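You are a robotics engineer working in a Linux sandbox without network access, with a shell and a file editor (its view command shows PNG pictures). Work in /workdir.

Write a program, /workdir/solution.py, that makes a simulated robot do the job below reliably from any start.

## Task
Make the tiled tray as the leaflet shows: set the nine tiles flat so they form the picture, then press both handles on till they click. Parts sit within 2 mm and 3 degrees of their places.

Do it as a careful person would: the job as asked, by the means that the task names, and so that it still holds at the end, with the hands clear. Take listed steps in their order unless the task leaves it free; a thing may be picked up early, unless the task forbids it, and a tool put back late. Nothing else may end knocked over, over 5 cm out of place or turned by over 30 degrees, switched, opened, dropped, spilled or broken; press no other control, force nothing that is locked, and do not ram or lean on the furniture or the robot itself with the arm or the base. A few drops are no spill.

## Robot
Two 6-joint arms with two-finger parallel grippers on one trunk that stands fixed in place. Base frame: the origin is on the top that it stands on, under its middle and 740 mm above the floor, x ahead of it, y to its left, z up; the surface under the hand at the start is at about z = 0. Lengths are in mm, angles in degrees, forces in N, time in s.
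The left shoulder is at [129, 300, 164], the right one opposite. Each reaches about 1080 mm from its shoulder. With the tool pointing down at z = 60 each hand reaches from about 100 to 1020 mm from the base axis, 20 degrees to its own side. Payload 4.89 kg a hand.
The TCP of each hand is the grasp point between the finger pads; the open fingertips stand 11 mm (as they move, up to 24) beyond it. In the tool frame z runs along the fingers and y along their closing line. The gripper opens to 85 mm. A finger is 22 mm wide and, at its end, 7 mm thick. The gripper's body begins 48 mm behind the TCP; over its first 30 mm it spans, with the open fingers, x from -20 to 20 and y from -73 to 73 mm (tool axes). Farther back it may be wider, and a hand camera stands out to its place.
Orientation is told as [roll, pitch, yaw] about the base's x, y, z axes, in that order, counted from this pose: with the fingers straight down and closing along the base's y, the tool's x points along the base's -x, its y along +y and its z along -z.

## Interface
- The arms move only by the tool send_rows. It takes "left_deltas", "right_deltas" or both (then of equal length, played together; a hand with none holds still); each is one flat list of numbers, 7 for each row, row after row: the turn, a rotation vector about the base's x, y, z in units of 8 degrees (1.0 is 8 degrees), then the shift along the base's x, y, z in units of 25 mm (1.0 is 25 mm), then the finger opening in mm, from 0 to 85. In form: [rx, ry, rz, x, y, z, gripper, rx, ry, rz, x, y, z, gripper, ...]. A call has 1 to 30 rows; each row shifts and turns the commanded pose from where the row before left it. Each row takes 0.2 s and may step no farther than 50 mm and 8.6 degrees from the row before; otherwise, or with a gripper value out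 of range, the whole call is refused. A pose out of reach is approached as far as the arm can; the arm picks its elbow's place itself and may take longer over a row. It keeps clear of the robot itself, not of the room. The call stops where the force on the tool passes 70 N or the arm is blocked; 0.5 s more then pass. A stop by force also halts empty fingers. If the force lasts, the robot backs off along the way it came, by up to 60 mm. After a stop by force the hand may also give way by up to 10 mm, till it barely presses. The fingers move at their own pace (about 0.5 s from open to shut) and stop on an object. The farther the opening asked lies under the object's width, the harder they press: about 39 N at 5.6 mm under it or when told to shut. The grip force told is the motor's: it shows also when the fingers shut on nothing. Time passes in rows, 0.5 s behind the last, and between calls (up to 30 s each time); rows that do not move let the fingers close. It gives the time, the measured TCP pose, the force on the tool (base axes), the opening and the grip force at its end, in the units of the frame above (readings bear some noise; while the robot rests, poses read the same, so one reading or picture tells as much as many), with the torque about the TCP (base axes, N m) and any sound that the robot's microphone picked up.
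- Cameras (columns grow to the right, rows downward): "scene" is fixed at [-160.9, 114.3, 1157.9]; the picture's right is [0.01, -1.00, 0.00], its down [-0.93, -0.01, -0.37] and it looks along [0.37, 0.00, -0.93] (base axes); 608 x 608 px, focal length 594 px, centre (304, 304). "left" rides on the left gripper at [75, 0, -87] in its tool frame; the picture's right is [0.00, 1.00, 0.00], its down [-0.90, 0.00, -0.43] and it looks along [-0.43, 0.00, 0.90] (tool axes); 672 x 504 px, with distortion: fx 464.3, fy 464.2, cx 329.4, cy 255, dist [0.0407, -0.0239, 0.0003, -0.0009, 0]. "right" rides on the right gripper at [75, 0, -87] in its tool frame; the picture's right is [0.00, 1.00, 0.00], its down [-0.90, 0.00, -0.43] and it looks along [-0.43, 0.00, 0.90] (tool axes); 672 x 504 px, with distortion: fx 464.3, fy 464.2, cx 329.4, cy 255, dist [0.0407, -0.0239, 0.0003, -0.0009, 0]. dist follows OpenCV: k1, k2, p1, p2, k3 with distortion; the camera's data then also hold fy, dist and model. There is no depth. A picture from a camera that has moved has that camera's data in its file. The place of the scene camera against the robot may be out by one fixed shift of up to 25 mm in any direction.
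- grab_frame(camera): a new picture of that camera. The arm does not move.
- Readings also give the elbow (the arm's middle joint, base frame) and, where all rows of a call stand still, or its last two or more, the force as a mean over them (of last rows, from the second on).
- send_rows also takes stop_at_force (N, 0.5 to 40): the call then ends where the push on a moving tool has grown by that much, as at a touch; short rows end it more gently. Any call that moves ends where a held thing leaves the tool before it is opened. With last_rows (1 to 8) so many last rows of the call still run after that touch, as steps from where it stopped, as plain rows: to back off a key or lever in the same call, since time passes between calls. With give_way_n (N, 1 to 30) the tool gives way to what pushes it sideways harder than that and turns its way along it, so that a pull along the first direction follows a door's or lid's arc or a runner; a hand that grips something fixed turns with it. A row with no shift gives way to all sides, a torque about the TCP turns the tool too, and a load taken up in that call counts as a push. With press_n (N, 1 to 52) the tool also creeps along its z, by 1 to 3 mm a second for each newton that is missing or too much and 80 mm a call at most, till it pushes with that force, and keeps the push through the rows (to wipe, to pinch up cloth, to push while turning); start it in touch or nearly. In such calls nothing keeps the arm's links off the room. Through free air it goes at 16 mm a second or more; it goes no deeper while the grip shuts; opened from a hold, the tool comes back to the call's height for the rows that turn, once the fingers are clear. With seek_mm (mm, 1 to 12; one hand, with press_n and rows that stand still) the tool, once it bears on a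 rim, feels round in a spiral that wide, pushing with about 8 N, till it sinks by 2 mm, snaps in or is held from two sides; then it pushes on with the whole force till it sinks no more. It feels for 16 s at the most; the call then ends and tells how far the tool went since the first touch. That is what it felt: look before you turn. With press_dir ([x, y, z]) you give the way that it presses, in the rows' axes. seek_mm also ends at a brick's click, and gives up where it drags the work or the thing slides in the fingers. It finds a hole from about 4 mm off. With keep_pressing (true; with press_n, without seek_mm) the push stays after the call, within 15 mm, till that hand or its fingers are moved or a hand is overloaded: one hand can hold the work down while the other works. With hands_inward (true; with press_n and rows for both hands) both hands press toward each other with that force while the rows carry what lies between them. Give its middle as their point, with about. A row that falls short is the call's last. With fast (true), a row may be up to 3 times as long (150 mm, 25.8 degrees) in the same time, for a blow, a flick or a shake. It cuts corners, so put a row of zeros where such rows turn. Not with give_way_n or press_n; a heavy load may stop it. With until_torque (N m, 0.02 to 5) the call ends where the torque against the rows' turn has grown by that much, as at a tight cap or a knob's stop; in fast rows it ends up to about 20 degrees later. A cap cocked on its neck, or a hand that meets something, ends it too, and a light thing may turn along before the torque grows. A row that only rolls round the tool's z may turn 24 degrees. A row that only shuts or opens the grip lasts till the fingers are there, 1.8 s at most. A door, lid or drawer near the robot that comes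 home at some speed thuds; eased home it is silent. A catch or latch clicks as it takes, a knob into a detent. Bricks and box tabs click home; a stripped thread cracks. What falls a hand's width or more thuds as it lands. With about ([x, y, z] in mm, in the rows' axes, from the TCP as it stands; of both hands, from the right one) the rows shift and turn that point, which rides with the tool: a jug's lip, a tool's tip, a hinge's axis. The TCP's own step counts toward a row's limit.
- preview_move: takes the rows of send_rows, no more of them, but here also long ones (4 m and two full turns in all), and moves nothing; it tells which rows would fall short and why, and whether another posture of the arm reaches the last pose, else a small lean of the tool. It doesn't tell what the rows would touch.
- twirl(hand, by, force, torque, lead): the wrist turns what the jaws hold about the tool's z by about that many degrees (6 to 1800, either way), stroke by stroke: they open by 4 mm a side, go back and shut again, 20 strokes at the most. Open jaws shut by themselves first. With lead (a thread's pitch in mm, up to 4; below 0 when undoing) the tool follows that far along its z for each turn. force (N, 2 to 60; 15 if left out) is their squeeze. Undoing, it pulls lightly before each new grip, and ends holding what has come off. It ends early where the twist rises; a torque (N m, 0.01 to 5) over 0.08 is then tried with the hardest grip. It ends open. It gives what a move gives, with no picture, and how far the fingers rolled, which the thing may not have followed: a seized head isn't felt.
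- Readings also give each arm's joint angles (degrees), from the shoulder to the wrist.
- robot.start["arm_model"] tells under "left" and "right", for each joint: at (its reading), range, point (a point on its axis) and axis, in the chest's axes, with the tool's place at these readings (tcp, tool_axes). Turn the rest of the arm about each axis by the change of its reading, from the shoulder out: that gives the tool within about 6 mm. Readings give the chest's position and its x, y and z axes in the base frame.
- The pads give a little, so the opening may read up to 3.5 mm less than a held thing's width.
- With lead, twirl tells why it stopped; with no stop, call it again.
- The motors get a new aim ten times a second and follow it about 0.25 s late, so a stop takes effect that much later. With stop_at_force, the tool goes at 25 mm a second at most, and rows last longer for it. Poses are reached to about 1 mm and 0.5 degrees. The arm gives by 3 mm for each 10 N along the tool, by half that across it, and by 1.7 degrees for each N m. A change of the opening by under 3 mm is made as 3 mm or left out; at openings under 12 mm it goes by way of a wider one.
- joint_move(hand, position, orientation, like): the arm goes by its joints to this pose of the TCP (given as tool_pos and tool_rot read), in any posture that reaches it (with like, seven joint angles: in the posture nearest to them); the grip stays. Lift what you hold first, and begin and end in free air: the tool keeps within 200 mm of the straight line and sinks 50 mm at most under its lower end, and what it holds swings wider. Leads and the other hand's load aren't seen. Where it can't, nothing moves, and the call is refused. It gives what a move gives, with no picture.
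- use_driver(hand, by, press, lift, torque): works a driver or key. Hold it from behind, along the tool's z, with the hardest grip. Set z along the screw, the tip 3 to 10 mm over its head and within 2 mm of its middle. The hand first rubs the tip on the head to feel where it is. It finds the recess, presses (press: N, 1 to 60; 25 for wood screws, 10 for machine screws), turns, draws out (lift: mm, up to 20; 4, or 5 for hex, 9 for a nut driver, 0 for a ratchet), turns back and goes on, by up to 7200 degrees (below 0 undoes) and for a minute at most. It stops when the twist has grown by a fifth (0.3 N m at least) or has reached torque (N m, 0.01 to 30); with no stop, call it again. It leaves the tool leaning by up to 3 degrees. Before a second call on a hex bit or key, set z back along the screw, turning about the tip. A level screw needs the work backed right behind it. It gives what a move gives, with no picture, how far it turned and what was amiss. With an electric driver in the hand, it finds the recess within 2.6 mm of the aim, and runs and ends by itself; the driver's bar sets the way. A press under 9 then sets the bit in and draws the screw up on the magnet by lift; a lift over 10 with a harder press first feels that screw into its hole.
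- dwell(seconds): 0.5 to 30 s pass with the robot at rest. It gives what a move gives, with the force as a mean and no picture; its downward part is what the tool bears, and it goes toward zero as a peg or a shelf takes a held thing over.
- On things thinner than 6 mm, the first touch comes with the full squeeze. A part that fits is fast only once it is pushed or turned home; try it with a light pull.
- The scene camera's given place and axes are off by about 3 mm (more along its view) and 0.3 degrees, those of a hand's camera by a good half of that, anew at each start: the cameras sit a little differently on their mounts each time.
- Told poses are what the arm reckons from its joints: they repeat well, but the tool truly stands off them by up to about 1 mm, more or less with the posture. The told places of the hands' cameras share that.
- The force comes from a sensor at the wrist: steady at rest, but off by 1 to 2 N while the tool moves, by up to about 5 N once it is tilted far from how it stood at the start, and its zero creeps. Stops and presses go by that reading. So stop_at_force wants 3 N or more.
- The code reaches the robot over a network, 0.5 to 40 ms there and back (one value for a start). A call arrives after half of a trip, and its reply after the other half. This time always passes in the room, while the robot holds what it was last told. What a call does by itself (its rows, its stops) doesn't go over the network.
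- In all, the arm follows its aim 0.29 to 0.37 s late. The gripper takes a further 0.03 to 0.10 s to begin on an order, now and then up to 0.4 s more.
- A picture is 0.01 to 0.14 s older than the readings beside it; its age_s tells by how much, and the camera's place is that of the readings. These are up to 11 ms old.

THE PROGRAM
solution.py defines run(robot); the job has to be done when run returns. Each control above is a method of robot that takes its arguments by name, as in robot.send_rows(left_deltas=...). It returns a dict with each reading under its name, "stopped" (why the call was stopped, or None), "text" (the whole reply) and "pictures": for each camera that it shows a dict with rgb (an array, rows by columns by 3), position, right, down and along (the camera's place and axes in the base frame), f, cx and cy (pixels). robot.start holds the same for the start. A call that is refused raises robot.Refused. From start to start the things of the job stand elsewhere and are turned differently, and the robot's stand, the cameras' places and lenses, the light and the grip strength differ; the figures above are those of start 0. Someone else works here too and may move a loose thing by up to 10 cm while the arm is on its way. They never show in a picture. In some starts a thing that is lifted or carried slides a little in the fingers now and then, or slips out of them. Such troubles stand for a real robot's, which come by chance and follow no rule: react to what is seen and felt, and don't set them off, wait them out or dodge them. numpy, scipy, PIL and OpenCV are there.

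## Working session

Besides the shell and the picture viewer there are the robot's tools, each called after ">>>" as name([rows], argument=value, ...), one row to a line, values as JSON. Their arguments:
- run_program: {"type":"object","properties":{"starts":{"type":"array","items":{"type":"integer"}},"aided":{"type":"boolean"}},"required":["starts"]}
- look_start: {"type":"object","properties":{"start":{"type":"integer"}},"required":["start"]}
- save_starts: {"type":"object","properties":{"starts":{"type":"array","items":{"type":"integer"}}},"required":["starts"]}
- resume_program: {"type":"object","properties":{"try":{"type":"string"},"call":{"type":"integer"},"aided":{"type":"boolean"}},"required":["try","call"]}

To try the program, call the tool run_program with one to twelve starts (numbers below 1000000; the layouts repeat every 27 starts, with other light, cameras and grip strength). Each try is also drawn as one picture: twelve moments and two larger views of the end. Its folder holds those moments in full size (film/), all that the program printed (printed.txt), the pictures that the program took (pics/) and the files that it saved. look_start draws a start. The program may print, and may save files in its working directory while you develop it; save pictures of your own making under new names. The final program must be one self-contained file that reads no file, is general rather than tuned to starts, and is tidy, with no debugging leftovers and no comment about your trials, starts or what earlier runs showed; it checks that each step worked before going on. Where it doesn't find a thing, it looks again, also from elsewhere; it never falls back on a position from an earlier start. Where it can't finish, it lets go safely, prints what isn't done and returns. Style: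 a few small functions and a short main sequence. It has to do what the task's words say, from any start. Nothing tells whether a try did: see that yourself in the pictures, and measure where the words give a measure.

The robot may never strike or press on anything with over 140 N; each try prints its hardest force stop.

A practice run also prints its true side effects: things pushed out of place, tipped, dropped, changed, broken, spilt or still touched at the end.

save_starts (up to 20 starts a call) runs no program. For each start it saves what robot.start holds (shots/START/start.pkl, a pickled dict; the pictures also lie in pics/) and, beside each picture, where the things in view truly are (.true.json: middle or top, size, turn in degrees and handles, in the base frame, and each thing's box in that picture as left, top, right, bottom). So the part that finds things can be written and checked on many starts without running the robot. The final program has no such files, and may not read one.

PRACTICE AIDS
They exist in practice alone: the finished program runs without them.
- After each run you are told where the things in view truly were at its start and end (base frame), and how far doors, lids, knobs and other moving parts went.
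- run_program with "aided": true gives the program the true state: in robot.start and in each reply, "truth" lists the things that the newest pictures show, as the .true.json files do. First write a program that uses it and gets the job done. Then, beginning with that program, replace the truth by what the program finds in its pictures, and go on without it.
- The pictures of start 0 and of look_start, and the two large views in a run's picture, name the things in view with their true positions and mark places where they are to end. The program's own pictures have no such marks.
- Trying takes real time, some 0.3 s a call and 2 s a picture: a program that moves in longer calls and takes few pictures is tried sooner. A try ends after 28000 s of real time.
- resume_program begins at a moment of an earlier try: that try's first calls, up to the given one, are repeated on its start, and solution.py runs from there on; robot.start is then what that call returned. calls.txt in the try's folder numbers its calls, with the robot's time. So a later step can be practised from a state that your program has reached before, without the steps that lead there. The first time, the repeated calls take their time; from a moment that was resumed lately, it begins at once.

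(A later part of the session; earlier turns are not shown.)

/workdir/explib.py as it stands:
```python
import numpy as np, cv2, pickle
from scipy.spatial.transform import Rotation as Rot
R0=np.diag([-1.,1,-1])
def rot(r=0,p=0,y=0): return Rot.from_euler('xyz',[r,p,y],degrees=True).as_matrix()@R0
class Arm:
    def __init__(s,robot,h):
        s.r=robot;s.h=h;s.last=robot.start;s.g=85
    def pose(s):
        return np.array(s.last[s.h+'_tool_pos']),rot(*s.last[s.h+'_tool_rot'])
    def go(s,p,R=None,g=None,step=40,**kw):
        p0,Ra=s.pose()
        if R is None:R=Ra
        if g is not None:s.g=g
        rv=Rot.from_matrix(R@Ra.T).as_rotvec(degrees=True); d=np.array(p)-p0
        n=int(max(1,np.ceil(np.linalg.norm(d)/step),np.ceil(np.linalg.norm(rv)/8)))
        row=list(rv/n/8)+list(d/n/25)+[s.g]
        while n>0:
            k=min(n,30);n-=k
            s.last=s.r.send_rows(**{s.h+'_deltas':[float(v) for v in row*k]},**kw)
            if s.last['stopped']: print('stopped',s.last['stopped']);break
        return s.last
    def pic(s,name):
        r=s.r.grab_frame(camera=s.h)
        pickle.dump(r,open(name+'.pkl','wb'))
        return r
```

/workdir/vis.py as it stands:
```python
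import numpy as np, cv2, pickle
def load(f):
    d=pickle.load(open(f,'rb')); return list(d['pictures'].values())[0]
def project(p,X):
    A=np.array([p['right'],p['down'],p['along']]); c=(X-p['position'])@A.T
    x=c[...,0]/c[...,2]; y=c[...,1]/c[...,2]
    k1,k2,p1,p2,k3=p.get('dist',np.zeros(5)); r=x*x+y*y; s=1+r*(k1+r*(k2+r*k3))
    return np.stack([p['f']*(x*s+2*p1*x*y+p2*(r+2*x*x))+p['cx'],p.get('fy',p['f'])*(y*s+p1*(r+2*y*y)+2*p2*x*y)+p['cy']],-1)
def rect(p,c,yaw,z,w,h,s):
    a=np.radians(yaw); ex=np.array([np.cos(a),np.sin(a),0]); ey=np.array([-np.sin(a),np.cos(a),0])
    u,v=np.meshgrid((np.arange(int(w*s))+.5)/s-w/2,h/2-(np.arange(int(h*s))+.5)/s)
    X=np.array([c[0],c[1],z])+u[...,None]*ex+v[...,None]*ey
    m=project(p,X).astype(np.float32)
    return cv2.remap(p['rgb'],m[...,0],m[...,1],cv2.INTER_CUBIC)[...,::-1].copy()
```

View /workdir/pics/a.png

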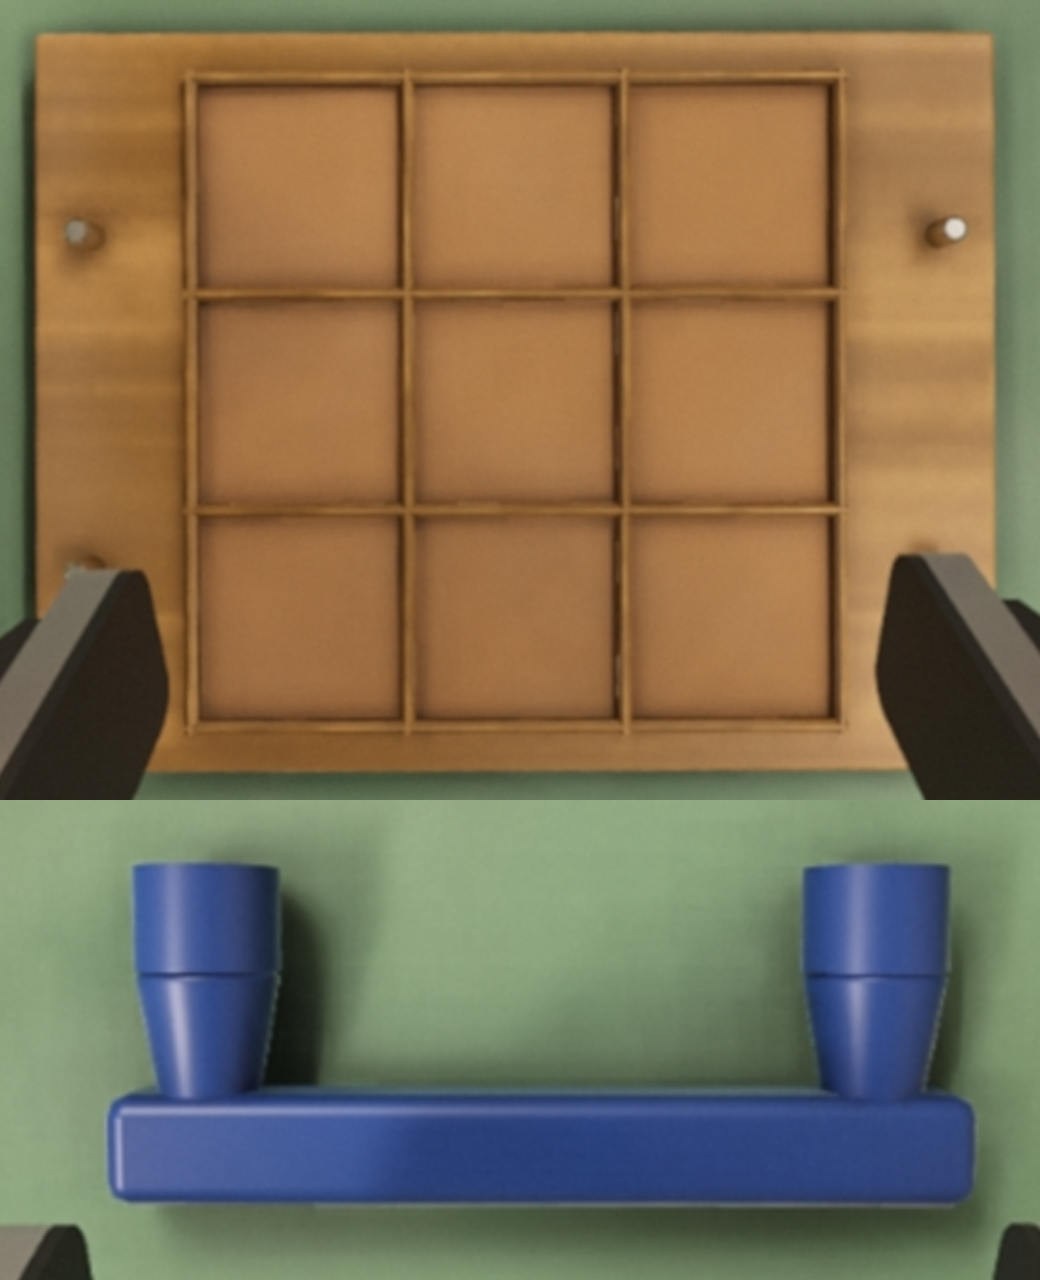

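```bash
cd /workdir; cat explib.py > solution.py; cat >> solution.py <<'E'
BASE={'left':np.array([60,420.]),'right':np.array([60,-420.])}
def rows(path,g=60):
    out=[]
    for a,b in zip(path,path[1:]):
        rv=Rot.from_matrix(rot(0,b[4],b[3])@rot(0,a[4],a[3]).T).as_rotvec(degrees=True)
        out+=list(rv/8)+list((b[:3]-a[:3])/25)+[g]
    return [float(v) for v in out]
def arc(h,a,b,n=6):
    def pol(p):
        d=p[:2]-BASE[h]; return np.r_[np.arctan2(d[1],d[0]),np.hypot(*d),p[2:]]
    return [np.r_[BASE[h]+q[1]*np.array([np.cos(q[0]),np.sin(q[0])]),q[2:]] for q in np.linspace(pol(a),pol(b),n)]
def run(robot):
    a=Arm(robot,'right'); b=Arm(robot,'left')
    b.go([420,560,300]); a.last=b.last
    a.go([380,-300,120],rot()); 
    p=np.array(a.last['right_tool_pos']); print('start',p,a.last['right_tool_rot'])
    cmd=p.copy()
    for d in [(0,0,0),(0,0,0),(.3,0,0),(.3,0,0),(.3,0,0),(-.3,0,0),(-.3,0,0),(-.3,0,0),(0,.3,0),(0,.3,0),(0,.3,0),(0,-1,0),(0,0,-1),(0,0,-20),(0,0,0),(0,0,-20),(0,0,-5),(0,0,20),(0,0,25),(10,0,0),(-10,0,0),(0,10,0),(0,-10,0),(0,0,0)]:
        r=robot.send_rows(right_deltas=[0,0,0]+[v/25 for v in d]+[85]); cmd+=d
        r2=robot.dwell(seconds=0.5)
        print(d,np.round(np.array(r['right_tool_pos'])-cmd,1),np.round(np.array(r2['right_tool_pos'])-cmd,1),r2['right_tool_rot'])
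    a.last=r2
    a.go([400,-350,200],rot())
    s=np.r_[a.last['right_tool_pos'],0,0]
    res={}
    for x in [-20,40,100,160,220]:
        line=''
        for y in [-680,-600,-280,-220,-160,-100,-50,0,50,100,160,280]:
            d=np.array([x,y])-BASE['right']; ph=np.degrees(np.arctan2(d[1],d[0])-np.arcsin(min(1,134/np.hypot(*d))))
            for k in [0,90,-90,165]:
                top=np.array([x,y,120,ph+k,0]); low=top-[0,0,93,0,0]
                r=robot.preview_move(right_deltas=rows(arc('right',s,top)+[low]))
                res[x,y,k]=r['text']
                line+='x' if 'fall short' in r['text'] and 'would fall short: row' in r['text'] else '.'
            line+=' '
        print(x,line)
    pickle.dump(res,open('res.pkl','wb'))
    a.go([250,-100,200],rot(0,25,0)); a.pic('p1')
    a.go([200,-50,120],rot(0,50,0)); a.pic('p2')
    a.go([300,-50,200],rot(0,25,0))
E
```

```text
(no output)
```

>>> run_program(starts=[0])

```text
start 0: the program ran to its end; ended at 61 s after 296 calls; force stops 0; side effects: none; picture: runs/006_start0/film.png
truly, at the start (base frame, mm): oak board middle [337.0, -23.0, 12.0], turned 179.0 degrees; sun tile middle [260.0, -336.0, 5.0], turned -121.0 degrees; flag tile middle [441.0, 246.0, 5.0], turned 43.0 degrees; swallow tile middle [313.0, 134.0, 5.0], turned 76.0 degrees; foresail tile middle [122.0, -108.0, 5.0], turned 29.0 degrees; mainsail tile middle [147.0, 169.0, 5.0], turned 3.0 degrees; lighthouse tile middle [157.0, 70.0, 5.0], turned -75.0 degrees; sardine tile middle [277.0, -188.0, 5.0], turned 95.0 degrees; hull tile middle [264.0, -478.0, 5.0], turned -86.0 degrees; wave tile middle [267.0, 440.0, 5.0], turned -18.0 degrees; tray handle middle [322.0, 303.0, 8.0], turned -66.0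 degrees; tray handle middle [172.0, -326.0, 8.0], turned -1.0 degrees; grout box middle [692.0, 457.0, 85.0], turned -86.0 degrees; leaflet middle [605.0, -83.0, 133.0], turned -81.0 degrees
truly, at the end (base frame, mm): oak board middle [337.0, -23.0, 12.0], turned 179.0 degrees; sun tile middle [260.0, -336.0, 5.0], turned -121.0 degrees; flag tile middle [441.0, 246.0, 5.0], turned 43.0 degrees; swallow tile middle [313.0, 134.0, 5.0], turned 76.0 degrees; foresail tile middle [122.0, -108.0, 5.0], turned 29.0 degrees; mainsail tile middle [147.0, 169.0, 5.0], turned 3.0 degrees; lighthouse tile middle [157.0, 70.0, 5.0], turned -75.0 degrees; sardine tile middle [277.0, -188.0, 5.0], turned 95.0 degrees; hull tile middle [264.0, -478.0, 5.0], turned -86.0 degrees; tray handle middle [172.0, -326.0, 8.0], turned -1.0 degrees; leaflet middle [605.0, -83.0, 133.0], turned -81.0 degrees; grout box middle [692.0, 457.0, 85.0], turned -86.0 degrees
start [ 379.3 -300.3  119.7] [0.2, 0.0, 0.0]
(0, 0, 0) [0.3 0.4 0.3] [0.3 0.4 0.3] [0.0, 0.0, 0.0]
(0, 0, 0) [0.3 0.4 0.3] [0.3 0.4 0.3] [0.0, 0.0, 0.0]
(0.3, 0, 0) [0.  0.4 0.3] [0.  0.4 0.3] [0.0, 0.0, 0.0]
(0.3, 0, 0) [1.  0.5 0.3] [1.  0.5 0.4] [0.0, 0.0, 0.0]
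(0.3, 0, 0) [0.7 0.5 0.4] [0.7 0.5 0.4] [0.0, 0.0, 0.0]
(-0.3, 0, 0) [1.  0.5 0.4] [1.  0.5 0.3] [0.0, 0.0, 0.0]
(-0.3, 0, 0) [1.3 0.5 0.4] [1.3 0.5 0.3] [0.0, 0.0, 0.0]
(-0.3, 0, 0) [0.5 0.5 0.2] [0.5 0.5 0.2] [0.0, 0.0, 0.0]
(0, 0.3, 0) [0.5 0.2 0.2] [0.5 0.2 0.2] [0.0, 0.0, 0.0]
(0, 0.3, 0) [ 0.5 -0.1  0.2] [ 0.5 -0.1  0.2] [0.0, 0.0, 0.0]
(0, 0.3, 0) [ 0.5 -0.4  0.2] [ 0.5 -0.4  0.2] [0.0, 0.0, 0.0]
(0, -1, 0) [0.5 0.6 0.2] [0.5 0.6 0.2] [0.0, 0.0, 0.0]
(0, 0, -1) [0.5 0.5 0.1] [0.5 0.5 0.1] [0.0, 0.0, 0.0]
(0, 0, -20) [1.1 0.6 0.6] [1.  0.6 0.7] [0.0, 0.0, 0.0]
(0, 0, 0) [1.  0.6 0.7] [1.  0.6 0.7] [0.0, 0.0, 0.0]
(0, 0, -20) [ 0.2  0.7 -0.2] [0.1 0.7 0. ] [0.0, 0.0, 0.0]
(0, 0, -5) [ 0.5  0.6 -0.5] [ 0.6  0.6 -0.4] [0.0, 0.0, 0.0]
(0, 0, 20) [0.5 0.6 0.4] [0.5 0.6 0.1] [0.0, 0.0, 0.0]
(0, 0, 25) [0.3 0.4 0.2] [0.4 0.4 0. ] [0.0, 0.0, 0.0]
(10, 0, 0) [0.9 0.5 0. ] [ 0.8  0.5 -0.2] [0.0, 0.0, 0.0]
(-10, 0, 0) [ 0.8  0.4 -0.2] [ 0.9  0.4 -0.2] [0.0, 0.0, 0.0]
(0, 10, 0) [ 0.8 -0.3 -0.2] [ 0.8 -0.3 -0.2] [0.0, 0.0, 0.0]
(0, -10, 0) [ 0.9  0.4 -0.4] [ 0.9  0.6 -0.4] [0.0, 0.0, 0.0]
(0, 0, 0) [ 0.9  0.5 -0.4] [ 0.9  0.6 -0.4] [0.0, 0.0, 0.0]
-20 .... xxxx xxxx xxxx .... .xxx xxxx xxxx xxxx xxxx xxxx xxxx 
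40 .... xxxx xxxx xxxx .... .... xxxx xxxx xxxx xxxx ...x xxxx 
100 .... xxxx xxxx xxxx .... .... .... x... .... .... .xxx xxxx 
160 .... xxxx xxxx xxxx .... .... .... .... .... .... .... xxxx 
220 .... xxxx xxxx .... .... .... .... .... .... .... .... xxxx
```

```bash
cd /workdir; cat runs/006_start0/printed.txt; python3 -c "
import pickle,re,collections
r=pickle.load(open('runs/006_start0/res.pkl','rb'))
c=collections.defaultdict(list)
for k,v in r.items(): c[re.sub(r'[-\d.]+','N',v)].append((k,v))
for k,v in c.items(): print(len(v),v[0])
"
```

```text
start [ 379.3 -300.3  119.7] [0.2, 0.0, 0.0]
(0, 0, 0) [0.3 0.4 0.3] [0.3 0.4 0.3] [0.0, 0.0, 0.0]
(0, 0, 0) [0.3 0.4 0.3] [0.3 0.4 0.3] [0.0, 0.0, 0.0]
(0.3, 0, 0) [0.  0.4 0.3] [0.  0.4 0.3] [0.0, 0.0, 0.0]
(0.3, 0, 0) [1.  0.5 0.3] [1.  0.5 0.4] [0.0, 0.0, 0.0]
(0.3, 0, 0) [0.7 0.5 0.4] [0.7 0.5 0.4] [0.0, 0.0, 0.0]
(-0.3, 0, 0) [1.  0.5 0.4] [1.  0.5 0.3] [0.0, 0.0, 0.0]
(-0.3, 0, 0) [1.3 0.5 0.4] [1.3 0.5 0.3] [0.0, 0.0, 0.0]
(-0.3, 0, 0) [0.5 0.5 0.2] [0.5 0.5 0.2] [0.0, 0.0, 0.0]
(0, 0.3, 0) [0.5 0.2 0.2] [0.5 0.2 0.2] [0.0, 0.0, 0.0]
(0, 0.3, 0) [ 0.5 -0.1  0.2] [ 0.5 -0.1  0.2] [0.0, 0.0, 0.0]
(0, 0.3, 0) [ 0.5 -0.4  0.2] [ 0.5 -0.4  0.2] [0.0, 0.0, 0.0]
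(0, -1, 0) [0.5 0.6 0.2] [0.5 0.6 0.2] [0.0, 0.0, 0.0]
(0, 0, -1) [0.5 0.5 0.1] [0.5 0.5 0.1] [0.0, 0.0, 0.0]
(0, 0, -20) [1.1 0.6 0.6] [1.  0.6 0.7] [0.0, 0.0, 0.0]
(0, 0, 0) [1.  0.6 0.7] [1.  0.6 0.7] [0.0, 0.0, 0.0]
(0, 0, -20) [ 0.2  0.7 -0.2] [0.1 0.7 0. ] [0.0, 0.0, 0.0]
(0, 0, -5) [ 0.5  0.6 -0.5] [ 0.6  0.6 -0.4] [0.0, 0.0, 0.0]
(0, 0, 20) [0.5 0.6 0.4] [0.5 0.6 0.1] [0.0, 0.0, 0.0]
(0, 0, 25) [0.3 0.4 0.2] [0.4 0.4 0. ] [0.0, 0.0, 0.0]
(10, 0, 0) [0.9 0.5 0. ] [ 0.8  0.5 -0.2] [0.0, 0.0, 0.0]
(-10, 0, 0) [ 0.8  0.4 -0.2] [ 0.9  0.4 -0.2] [0.0, 0.0, 0.0]
(0, 10, 0) [ 0.8 -0.3 -0.2] [ 0.8 -0.3 -0.2] [0.0, 0.0, 0.0]
(0, -10, 0) [ 0.9  0.4 -0.4] [ 0.9  0.6 -0.4] [0.0, 0.0, 0.0]
(0, 0, 0) [ 0.9  0.5 -0.4] [ 0.9  0.6 -0.4] [0.0, 0.0, 0.0]
-20 .... xxxx xxxx xxxx .... .xxx xxxx xxxx xxxx xxxx xxxx xxxx 
40 .... xxxx xxxx xxxx .... .... xxxx xxxx xxxx xxxx ...x xxxx 
100 .... xxxx xxxx xxxx .... .... .... x... .... .... .xxx xxxx 
160 .... xxxx xxxx xxxx .... .... .... .... .... .... .... xxxx 
220 .... xxxx xxxx .... .... .... .... .... .... .... .... xxxx 
120 ((-20, -680, 0), 'every row is in reach')
27 ((-20, -600, 0), "right hand would fall short: row 5, 6 (row 5: the arm would meet the robot's body; short by 54.0 mm and 17.0 degrees; no clear posture reaches the last pose from here; it does with the tool turned by [14.0, -6.0, 0.0] degrees about the base axes)")
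4 ((-20, -600, 90), "right hand would fall short: row 5, 6 (row 5: the arm would meet the robot's body; short by 66.0 mm and 9.0 degrees; another posture of the arm reaches the last pose)")
2 ((-20, -600, 165), "right hand would fall short: row 6 (row 6: the arm would meet the robot's body; short by 68.0 mm and 0.0 degrees; another posture of the arm reaches the last pose)")
9 ((-20, -280, 0), "right hand would fall short: row 4, 5, 6 (row 4: the arm would meet the robot's body; short by 14.0 mm and 2.0 degrees; no clear posture reaches the last pose from here; it does with the tool turned by [-13.0, -27.0, 0.0] degrees about the base axes)")
26 ((-20, -220, 0), "right hand would fall short: row 6 (row 6: the arm would meet the robot's body; short by 86.0 mm and 0.0 degrees; no clear posture reaches the last pose from here; it does with the tool turned by [-4.0, -14.0, 0.0] degrees about the base axes)")
19 ((-20, -50, 90), "right hand would fall short: row 5, 6 (row 5: the arm would meet the robot's body; short by 50.0 mm and 15.0 degrees; no clear posture reaches the last pose from here)")
6 ((-20, 280, 0), 'right hand would fall short: row 4, 5, 6 (row 4: the arm would meet the other arm; short by 40.0 mm and 4.0 degrees; no clear posture reaches the last pose from here; it does with the tool turned by [-1.0, -15.0, 0.0] degrees about the base axes)')
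4 ((40, -280, 0), "right hand would fall short: row 4, 5, 6 (row 4: the arm would meet the robot's body; short by 33.0 mm and 2.0 degrees; no clear posture reaches the last pose from here)")
5 ((40, -50, 90), "right hand would fall short: row 6 (row 6: the arm would meet the robot's body; short by 44.0 mm and 0.0 degrees; no clear posture reaches the last pose from here)")
2 ((40, 160, 165), 'right hand would fall short: row 5, 6 (row 5: the arm would meet the other arm; short by 53.0 mm and 16.0 degrees; another posture of the arm reaches the last pose)')
1 ((40, 280, 90), 'right hand would fall short: row 4, 5, 6 (row 4: the arm would meet the other arm; short by 4.0 mm and 1.0 degrees; no clear posture reaches the last pose from here)')
13 ((40, 280, -90), 'right hand would fall short: row 5, 6 (row 5: the arm would meet the other arm; short by 200.0 mm and 1.0 degrees; no clear posture reaches the last pose from here)')
1 ((100, 160, -90), 'right hand would fall short: row 5 (row 5: the arm would meet the other arm; short by 23.0 mm and 1.0 degrees; another posture of the arm reaches the last pose)')
1 ((100, 160, 165), 'right hand would fall short: row 5, 6 (row 5: the arm would meet the other arm; short by 28.0 mm and 9.0 degrees; no clear posture reaches the last pose from here; it does with the tool turned by [8.0, 13.0, 0.0] degrees about the base axes)')
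```

>>> save_starts(starts=[30,31,32,33,34,35,36,37,38,39,40,41,42,43,44,45,46,47,48,49])

```text
shots/30: start.pkl, pics/000_scene.true.json, pics/000_right.true.json, pics/000_left.true.json
shots/31: start.pkl, pics/000_scene.true.json, pics/000_right.true.json, pics/000_left.true.json
shots/32: start.pkl, pics/000_scene.true.json, pics/000_right.true.json, pics/000_left.true.json
shots/33: start.pkl, pics/000_scene.true.json, pics/000_right.true.json, pics/000_left.true.json
shots/34: start.pkl, pics/000_scene.true.json, pics/000_right.true.json, pics/000_left.true.json
shots/35: start.pkl, pics/000_scene.true.json, pics/000_right.true.json, pics/000_left.true.json
shots/36: start.pkl, pics/000_scene.true.json, pics/000_right.true.json, pics/000_left.true.json
shots/37: start.pkl, pics/000_scene.true.json, pics/000_right.true.json, pics/000_left.true.json
shots/38: start.pkl, pics/000_scene.true.json, pics/000_right.true.json, pics/000_left.true.json
shots/39: start.pkl, pics/000_scene.true.json, pics/000_right.true.json, pics/000_left.true.json
shots/40: start.pkl, pics/000_scene.true.json, pics/000_right.true.json, pics/000_left.true.json
shots/41: start.pkl, pics/000_scene.true.json, pics/000_right.true.json, pics/000_left.true.json
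shots/42: start.pkl, pics/000_scene.true.json, pics/000_right.true.json, pics/000_left.true.json
shots/43: start.pkl, pics/000_scene.true.json, pics/000_right.true.json, pics/000_left.true.json
shots/44: start.pkl, pics/000_scene.true.json, pics/000_right.true.json, pics/000_left.true.json
shots/45: start.pkl, pics/000_scene.true.json, pics/000_right.true.json, pics/000_left.true.json
shots/46: start.pkl, pics/000_scene.true.json, pics/000_right.true.json, pics/000_left.true.json
shots/47: start.pkl, pics/000_scene.true.json, pics/000_right.true.json, pics/000_left.true.json
shots/48: start.pkl, pics/000_scene.true.json, pics/000_right.true.json, pics/000_left.true.json
shots/49: start.pkl, pics/000_scene.true.json, pics/000_right.true.json, pics/000_left.true.json
```

>>> save_starts(starts=[50,51,52,53,57,58,59,60,61,63,64,67,68,69,70,72,74,76,77,78])

```text
shots/50: start.pkl, pics/000_scene.true.json, pics/000_right.true.json, pics/000_left.true.json
shots/51: start.pkl, pics/000_scene.true.json, pics/000_right.true.json, pics/000_left.true.json
shots/52: start.pkl, pics/000_scene.true.json, pics/000_right.true.json, pics/000_left.true.json
shots/53: start.pkl, pics/000_scene.true.json, pics/000_right.true.json, pics/000_left.true.json
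shots/57: start.pkl, pics/000_scene.true.json, pics/000_right.true.json, pics/000_left.true.json
shots/58: start.pkl, pics/000_scene.true.json, pics/000_right.true.json, pics/000_left.true.json
shots/59: start.pkl, pics/000_scene.true.json, pics/000_right.true.json, pics/000_left.true.json
shots/60: start.pkl, pics/000_scene.true.json, pics/000_right.true.json, pics/000_left.true.json
shots/61: start.pkl, pics/000_scene.true.json, pics/000_right.true.json, pics/000_left.true.json
shots/63: start.pkl, pics/000_scene.true.json, pics/000_right.true.json, pics/000_left.true.json
shots/64: start.pkl, pics/000_scene.true.json, pics/000_right.true.json, pics/000_left.true.json
shots/67: start.pkl, pics/000_scene.true.json, pics/000_right.true.json, pics/000_left.true.json
shots/68: start.pkl, pics/000_scene.true.json, pics/000_right.true.json, pics/000_left.true.json
shots/69: start.pkl, pics/000_scene.true.json, pics/000_right.true.json, pics/000_left.true.json
shots/70: start.pkl, pics/000_scene.true.json, pics/000_right.true.json, pics/000_left.true.json
shots/72: start.pkl, pics/000_scene.true.json, pics/000_right.true.json, pics/000_left.true.json
shots/74: start.pkl, pics/000_scene.true.json, pics/000_right.true.json, pics/000_left.true.json
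shots/76: start.pkl, pics/000_scene.true.json, pics/000_right.true.json, pics/000_left.true.json
shots/77: start.pkl, pics/000_scene.true.json, pics/000_right.true.json, pics/000_left.true.json
shots/78: start.pkl, pics/000_scene.true.json, pics/000_right.true.json, pics/000_left.true.json
```

```bash
cd /workdir; cat > lay2.py <<'E'
import json,pickle,glob,numpy as np,os
L={}
for d in os.listdir('shots'):
    s=int(d)
    for c in ['scene','left','right']:
        for t in json.load(open(f'shots/{s}/pics/000_{c}.true.json'))['things']:
            L.setdefault(s%27,{})[(t['name'],tuple(t['centre']))]=t
L={k:list(v.values()) for k,v in L.items()}
pickle.dump(L,open('layouts.pkl','wb'))
for k in range(27):
    it=[t for t in L[k] if 'tile' in t['name'] or 'handle' in t['name']]
    o=[]
    for t in it:
        p=np.array(t['centre'][:2]); r=min(np.hypot(*(p-[60,420])),np.hypot(*(p-[60,-420]))); q=np.hypot(*p)
        if r<255 or q<130: o.append(f"{t['name'].split()[-2 if 'tile' in t['name'] else -1][:4]}({p[0]:.0f},{p[1]:.0f}) {'r%.0f'%r if r<255 else 'P%.0f'%q}")
    P=np.array([t['centre'][:2] for t in it]); D=np.linalg.norm(P[:,None]-P,axis=2)+np.eye(len(P))*999
    print(k,len(it),'min %.0f'%D.min(),' '.join(o))
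E
python3 lay2.py
```

```text
0 11 min 89 sun(260,-336) r217 hull(264,-478) r212 wave(267,440) r208 hand(172,-326) r146
1 11 min 107 sun(123,19) P124 fore(80,-235) r186 ligh(156,299) r154 hand(275,-352) r225
2 11 min 92 fore(237,-398) r178
3 11 min 95 fore(178,-223) r230 hand(88,228) r194 hand(216,-490) r171 swal(111,58) P125 sard(130,-305) r135
4 11 min 97 sun(67,-292) r128 fore(255,-378) r199 sard(220,-274) r217 hand(282,-480) r230
5 11 min 79 fore(77,-181) r240 ligh(113,-36) P119 hand(229,-593) r242
6 11 min 123 sun(102,-292) r135 flag(139,258) r180
7 11 min 98 wave(241,268) r236 hand(208,-324) r176 sard(71,-200) r220
8 11 min 88 sun(277,-484) r226 fore(243,-354) r195 hull(184,-564) r190 hand(139,-260) r178
9 11 min 125 ligh(254,260) r251 wave(310,379) r253 hand(166,349) r128 sun(106,-3) P106 hand(146,-230) r209
10 11 min 95 sun(216,-294) r201 flag(124,238) r193 fore(229,-388) r172 sard(100,-548) r134
11 11 min 106 hull(282,-509) r239 hand(250,362) r199 hand(189,-351) r146
12 11 min 93 main(108,29) P112 ligh(242,574) r238 sard(273,-324) r234 flag(228,418) r168 hand(179,506) r147
13 10 min 100 sun(127,-6) P127 swal(275,291) r251 fore(123,-290) r144 main(56,182) r238 wave(110,288) r141
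14 13 min 1 sun(265,-322) r227 fore(139,-315) r131 hand(256,-544) r232 ligh(102,66) P121 hand(257,-544) r233
15 11 min 138 sun(85,-95) P127 fore(74,-250) r171 ligh(97,82) P127 hand(160,273) r178 hand(273,-413) r213
16 11 min 95 flag(255,368) r202 hand(58,278) r142 sard(164,-311) r151
17 11 min 99 flag(-14,88) P89 main(218,229) r248 ligh(83,225) r196 sard(26,-115) P118 hand(9,-288) r142
18 11 min 90 flag(198,436) r139 swal(295,332) r251 fore(172,-224) r226 sard(230,-500) r188 hand(206,221) r247 hand(157,-313) r144 sun(16,-199) r225
19 11 min 108 flag(122,229) r201 sard(217,-399) r158
20 11 min 110 swal(252,276) r240 fore(233,-438) r174 main(71,97) P120 hand(117,-292) r140 flag(121,257) r174 hull(165,-563) r177
21 14 min 1 hand(233,-469) r180
22 12 min 1 sun(243,-455) r186 sard(72,-281) r140
23 14 min 1 sun(273,-327) r232 flag(184,300) r173 fore(212,-435) r153 sard(92,-297) r127 hull(231,-547) r213 flag(185,300) r173
24 11 min 106 sun(76,-77) P108 flag(39,122) P128 swal(50,246) r174 main(198,393) r141 hull(143,-236) r202 hand(301,369) r246
25 11 min 97 sun(153,-281) r167 flag(261,265) r254 main(310,392) r252 ligh(58,272) r148 hull(215,-434) r156 hand(95,72) P119
26 11 min 80 fore(216,-302) r196 main(268,327) r228 hull(181,-224) r230 wave(193,273) r198 hand(308,-423) r248
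```

```bash
cd /workdir; cat > asm.py <<'E'
from vis import *
import json
P='runs/005_start0/'
T={t['name']:t for t in json.load(open('shots/0/pics/000_scene.true.json'))['things']}
ims=[]
for n in 'sun flag swallow foresail mainsail lighthouse sardine hull wave'.split():
    t=T[n+' tile']; im=rect(load(P+n+'.pkl'),t['centre'],t['yaw'],10,64,64,8)
    f=cv2.GaussianBlur(im.astype(np.float32),(0,0),1.0)
    b,g,r=f[...,0],f[...,1],f[...,2]
    m=((g-np.maximum(r,b))<0.02*g)&(f.max(2)>70)
    m=cv2.morphologyEx(m.astype(np.uint8),cv2.MORPH_OPEN,np.ones((5,5)))
    c=max(cv2.findContours(m,cv2.RETR_EXTERNAL,cv2.CHAIN_APPROX_NONE)[0],key=len)[:,0].astype(float)
    (cx,cy),_,_=cv2.minAreaRect(c.astype(np.float32))
    d=c-[cx,cy]; L=[]
    for ax,s in [(1,-1),(0,1),(1,1),(0,-1)]:
        q=c[(s*d[:,ax]>185)&(abs(d[:,1-ax])<180)]
        vx,vy,x0,y0=cv2.fitLine(q.astype(np.float32),cv2.DIST_HUBER,0.5,.01,.01).ravel()
        nrm=np.array([-vy,vx]); nrm*=np.sign(nrm[ax])*s
        L.append(np.r_[nrm,-nrm@[x0,y0]-0.5])
    Q=np.array([np.cross(L[i-1],L[i]) for i in range(4)]); Q=Q[:,:2]/Q[:,2:]
    print(n,np.round(np.linalg.norm(Q-np.roll(Q,1,0),axis=1)/8,2))
    H=cv2.getPerspectiveTransform(Q.astype(np.float32),np.float32([[0,0],[400,0],[400,400],[0,400]])-.5)
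    ims.append(cv2.warpPerspective(im,H,(400,400)))
A=np.vstack([np.hstack(ims[i:i+3]) for i in (0,3,6)])
cv2.imwrite('art.png',A)
B=A.copy()
for k in range(0,150,10):
    cv2.line(B,(k*8,0),(k*8,1200),(0,160,0),1); cv2.line(B,(0,k*8),(1200,k*8),(0,160,0),1)
cv2.imwrite('pics/a.png',B)
E
python3 asm.py
```

```text
sun [50.55 50.66 50.53 50.61]
flag [50.01 50.48 50.54 50.66]
swallow [50.62 50.39 50.47 50.5 ]
foresail [50.3  50.27 50.36 50.33]
mainsail [49.96 50.44 50.37 49.88]
lighthouse [50.72 50.5  50.63 50.36]
sardine [49.83 50.62 50.58 50.16]
hull [50.51 50.8  50.54 49.61]
wave [49.1  49.01 49.12 49.08]
```

View /workdir/pics/a.png

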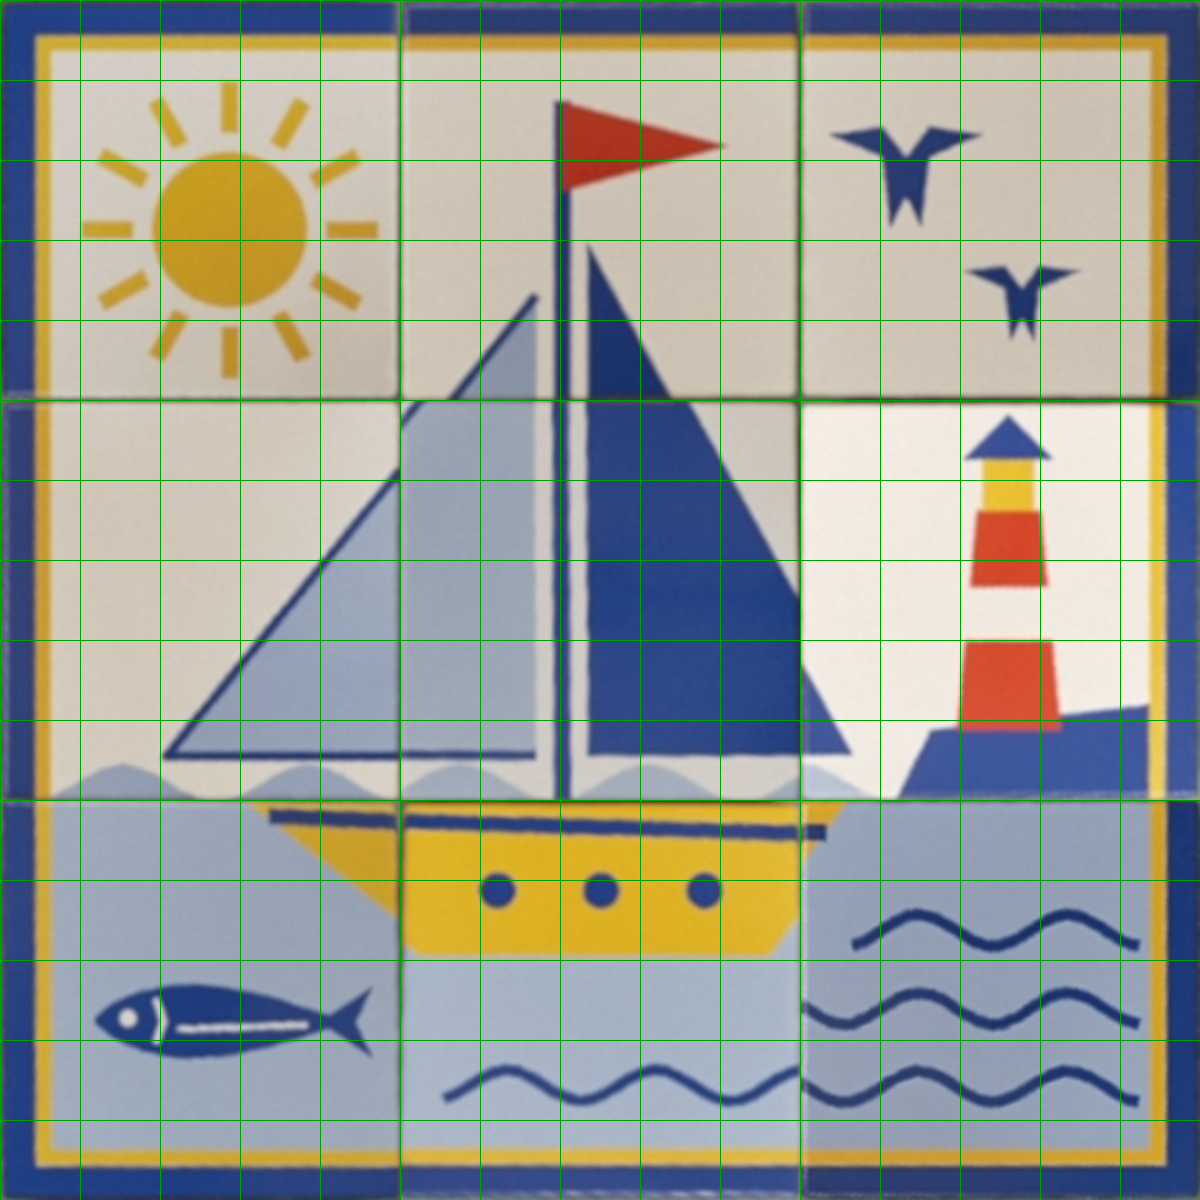

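```bash
cd /workdir; cat > col.py <<'E'
import os,pickle,numpy as np,cv2
out=[]
for d in sorted(os.listdir('shots'),key=int):
    s=pickle.load(open(f'shots/{d}/start.pkl','rb'))
    for c in ['left','right']:
        im=s['pictures'][c]['rgb'].astype(np.float32)
        r,g,b=im[...,0],im[...,1],im[...,2]
        m=(g>1.08*r)&(g>1.03*b)&(g>50)
        if m.mean()<.1: continue
        med=np.median(im[m],0)
        noise=np.median(np.abs(im-cv2.blur(im,(5,5)))[m])*1.48
        out.append([int(d),*med,med[0]/med[1],med[2]/med[1],noise,*np.percentile((r/g.clip(1))[m],[1,99]),*np.percentile((b/g.clip(1))[m],[1,99])])
out=np.array(out); np.set_printoptions(precision=2,suppress=True,linewidth=150)
print(np.percentile(out,[0,5,50,95,100],axis=0))
print(out[np.argsort(out[:,5])][[0,1,-2,-1]]); print(out[np.argsort(out[:,6])][-3:]);print(out[np.argsort(out[:,2])][[0,1,-2,-1]])
E
python3 col.py; python3 -c "
import cv2,numpy as np,pickle
from vis import *
a=[load('runs/006_start0/'+n+'.pkl')['rgb'][...,::-1] for n in ['p1','p2']]
s=cv2.resize(cv2.imread('runs/003_start12/pics/000_scene.png'),(504,504))
cv2.imwrite('pics/a.png',np.hstack(a+[s]))"
```

```text
[[  0.    82.    91.    63.     0.71   0.69   0.71   0.68   0.81   0.62   0.74]
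 [  3.    90.   111.    85.     0.76   0.73   0.71   0.73   0.83   0.66   0.76]
 [ 35.   112.   138.   106.     0.82   0.77   1.24   0.79   0.86   0.71   0.81]
 [ 74.   135.5  166.   131.     0.86   0.83   2.4    0.83   0.91   0.77   0.93]
 [ 78.   148.   174.   146.     0.92   0.86   2.49   0.89   0.93   0.8    0.96]]
[[ 12.    82.    91.    63.     0.9    0.69   1.3    0.87   0.92   0.62   0.74]
 [ 22.   133.   145.   103.     0.92   0.71   2.01   0.89   0.93   0.62   0.74]
 [ 77.    89.   125.   105.     0.71   0.84   0.77   0.68   0.82   0.8    0.89]
 [  9.   125.   166.   142.     0.75   0.86   1.24   0.72   0.9    0.8    0.92]]
[[ 60.   110.   132.    99.     0.83   0.75   2.49   0.79   0.87   0.69   0.78]
 [ 50.   115.   136.   106.     0.85   0.78   2.49   0.81   0.88   0.71   0.81]
 [ 21.    93.   120.    94.     0.77   0.78   2.49   0.72   0.91   0.71   0.92]]
[[ 12.    82.    91.    63.     0.9    0.69   1.3    0.87   0.92   0.62   0.74]
 [ 45.    85.   102.    79.     0.83   0.77   2.31   0.78   0.87   0.72   0.82]
 [ 69.   139.   174.   134.     0.8    0.77   0.77   0.77   0.86   0.71   0.81]
 [ 77.   135.   174.   146.     0.78   0.84   0.71   0.74   0.83   0.78   0.87]]
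```

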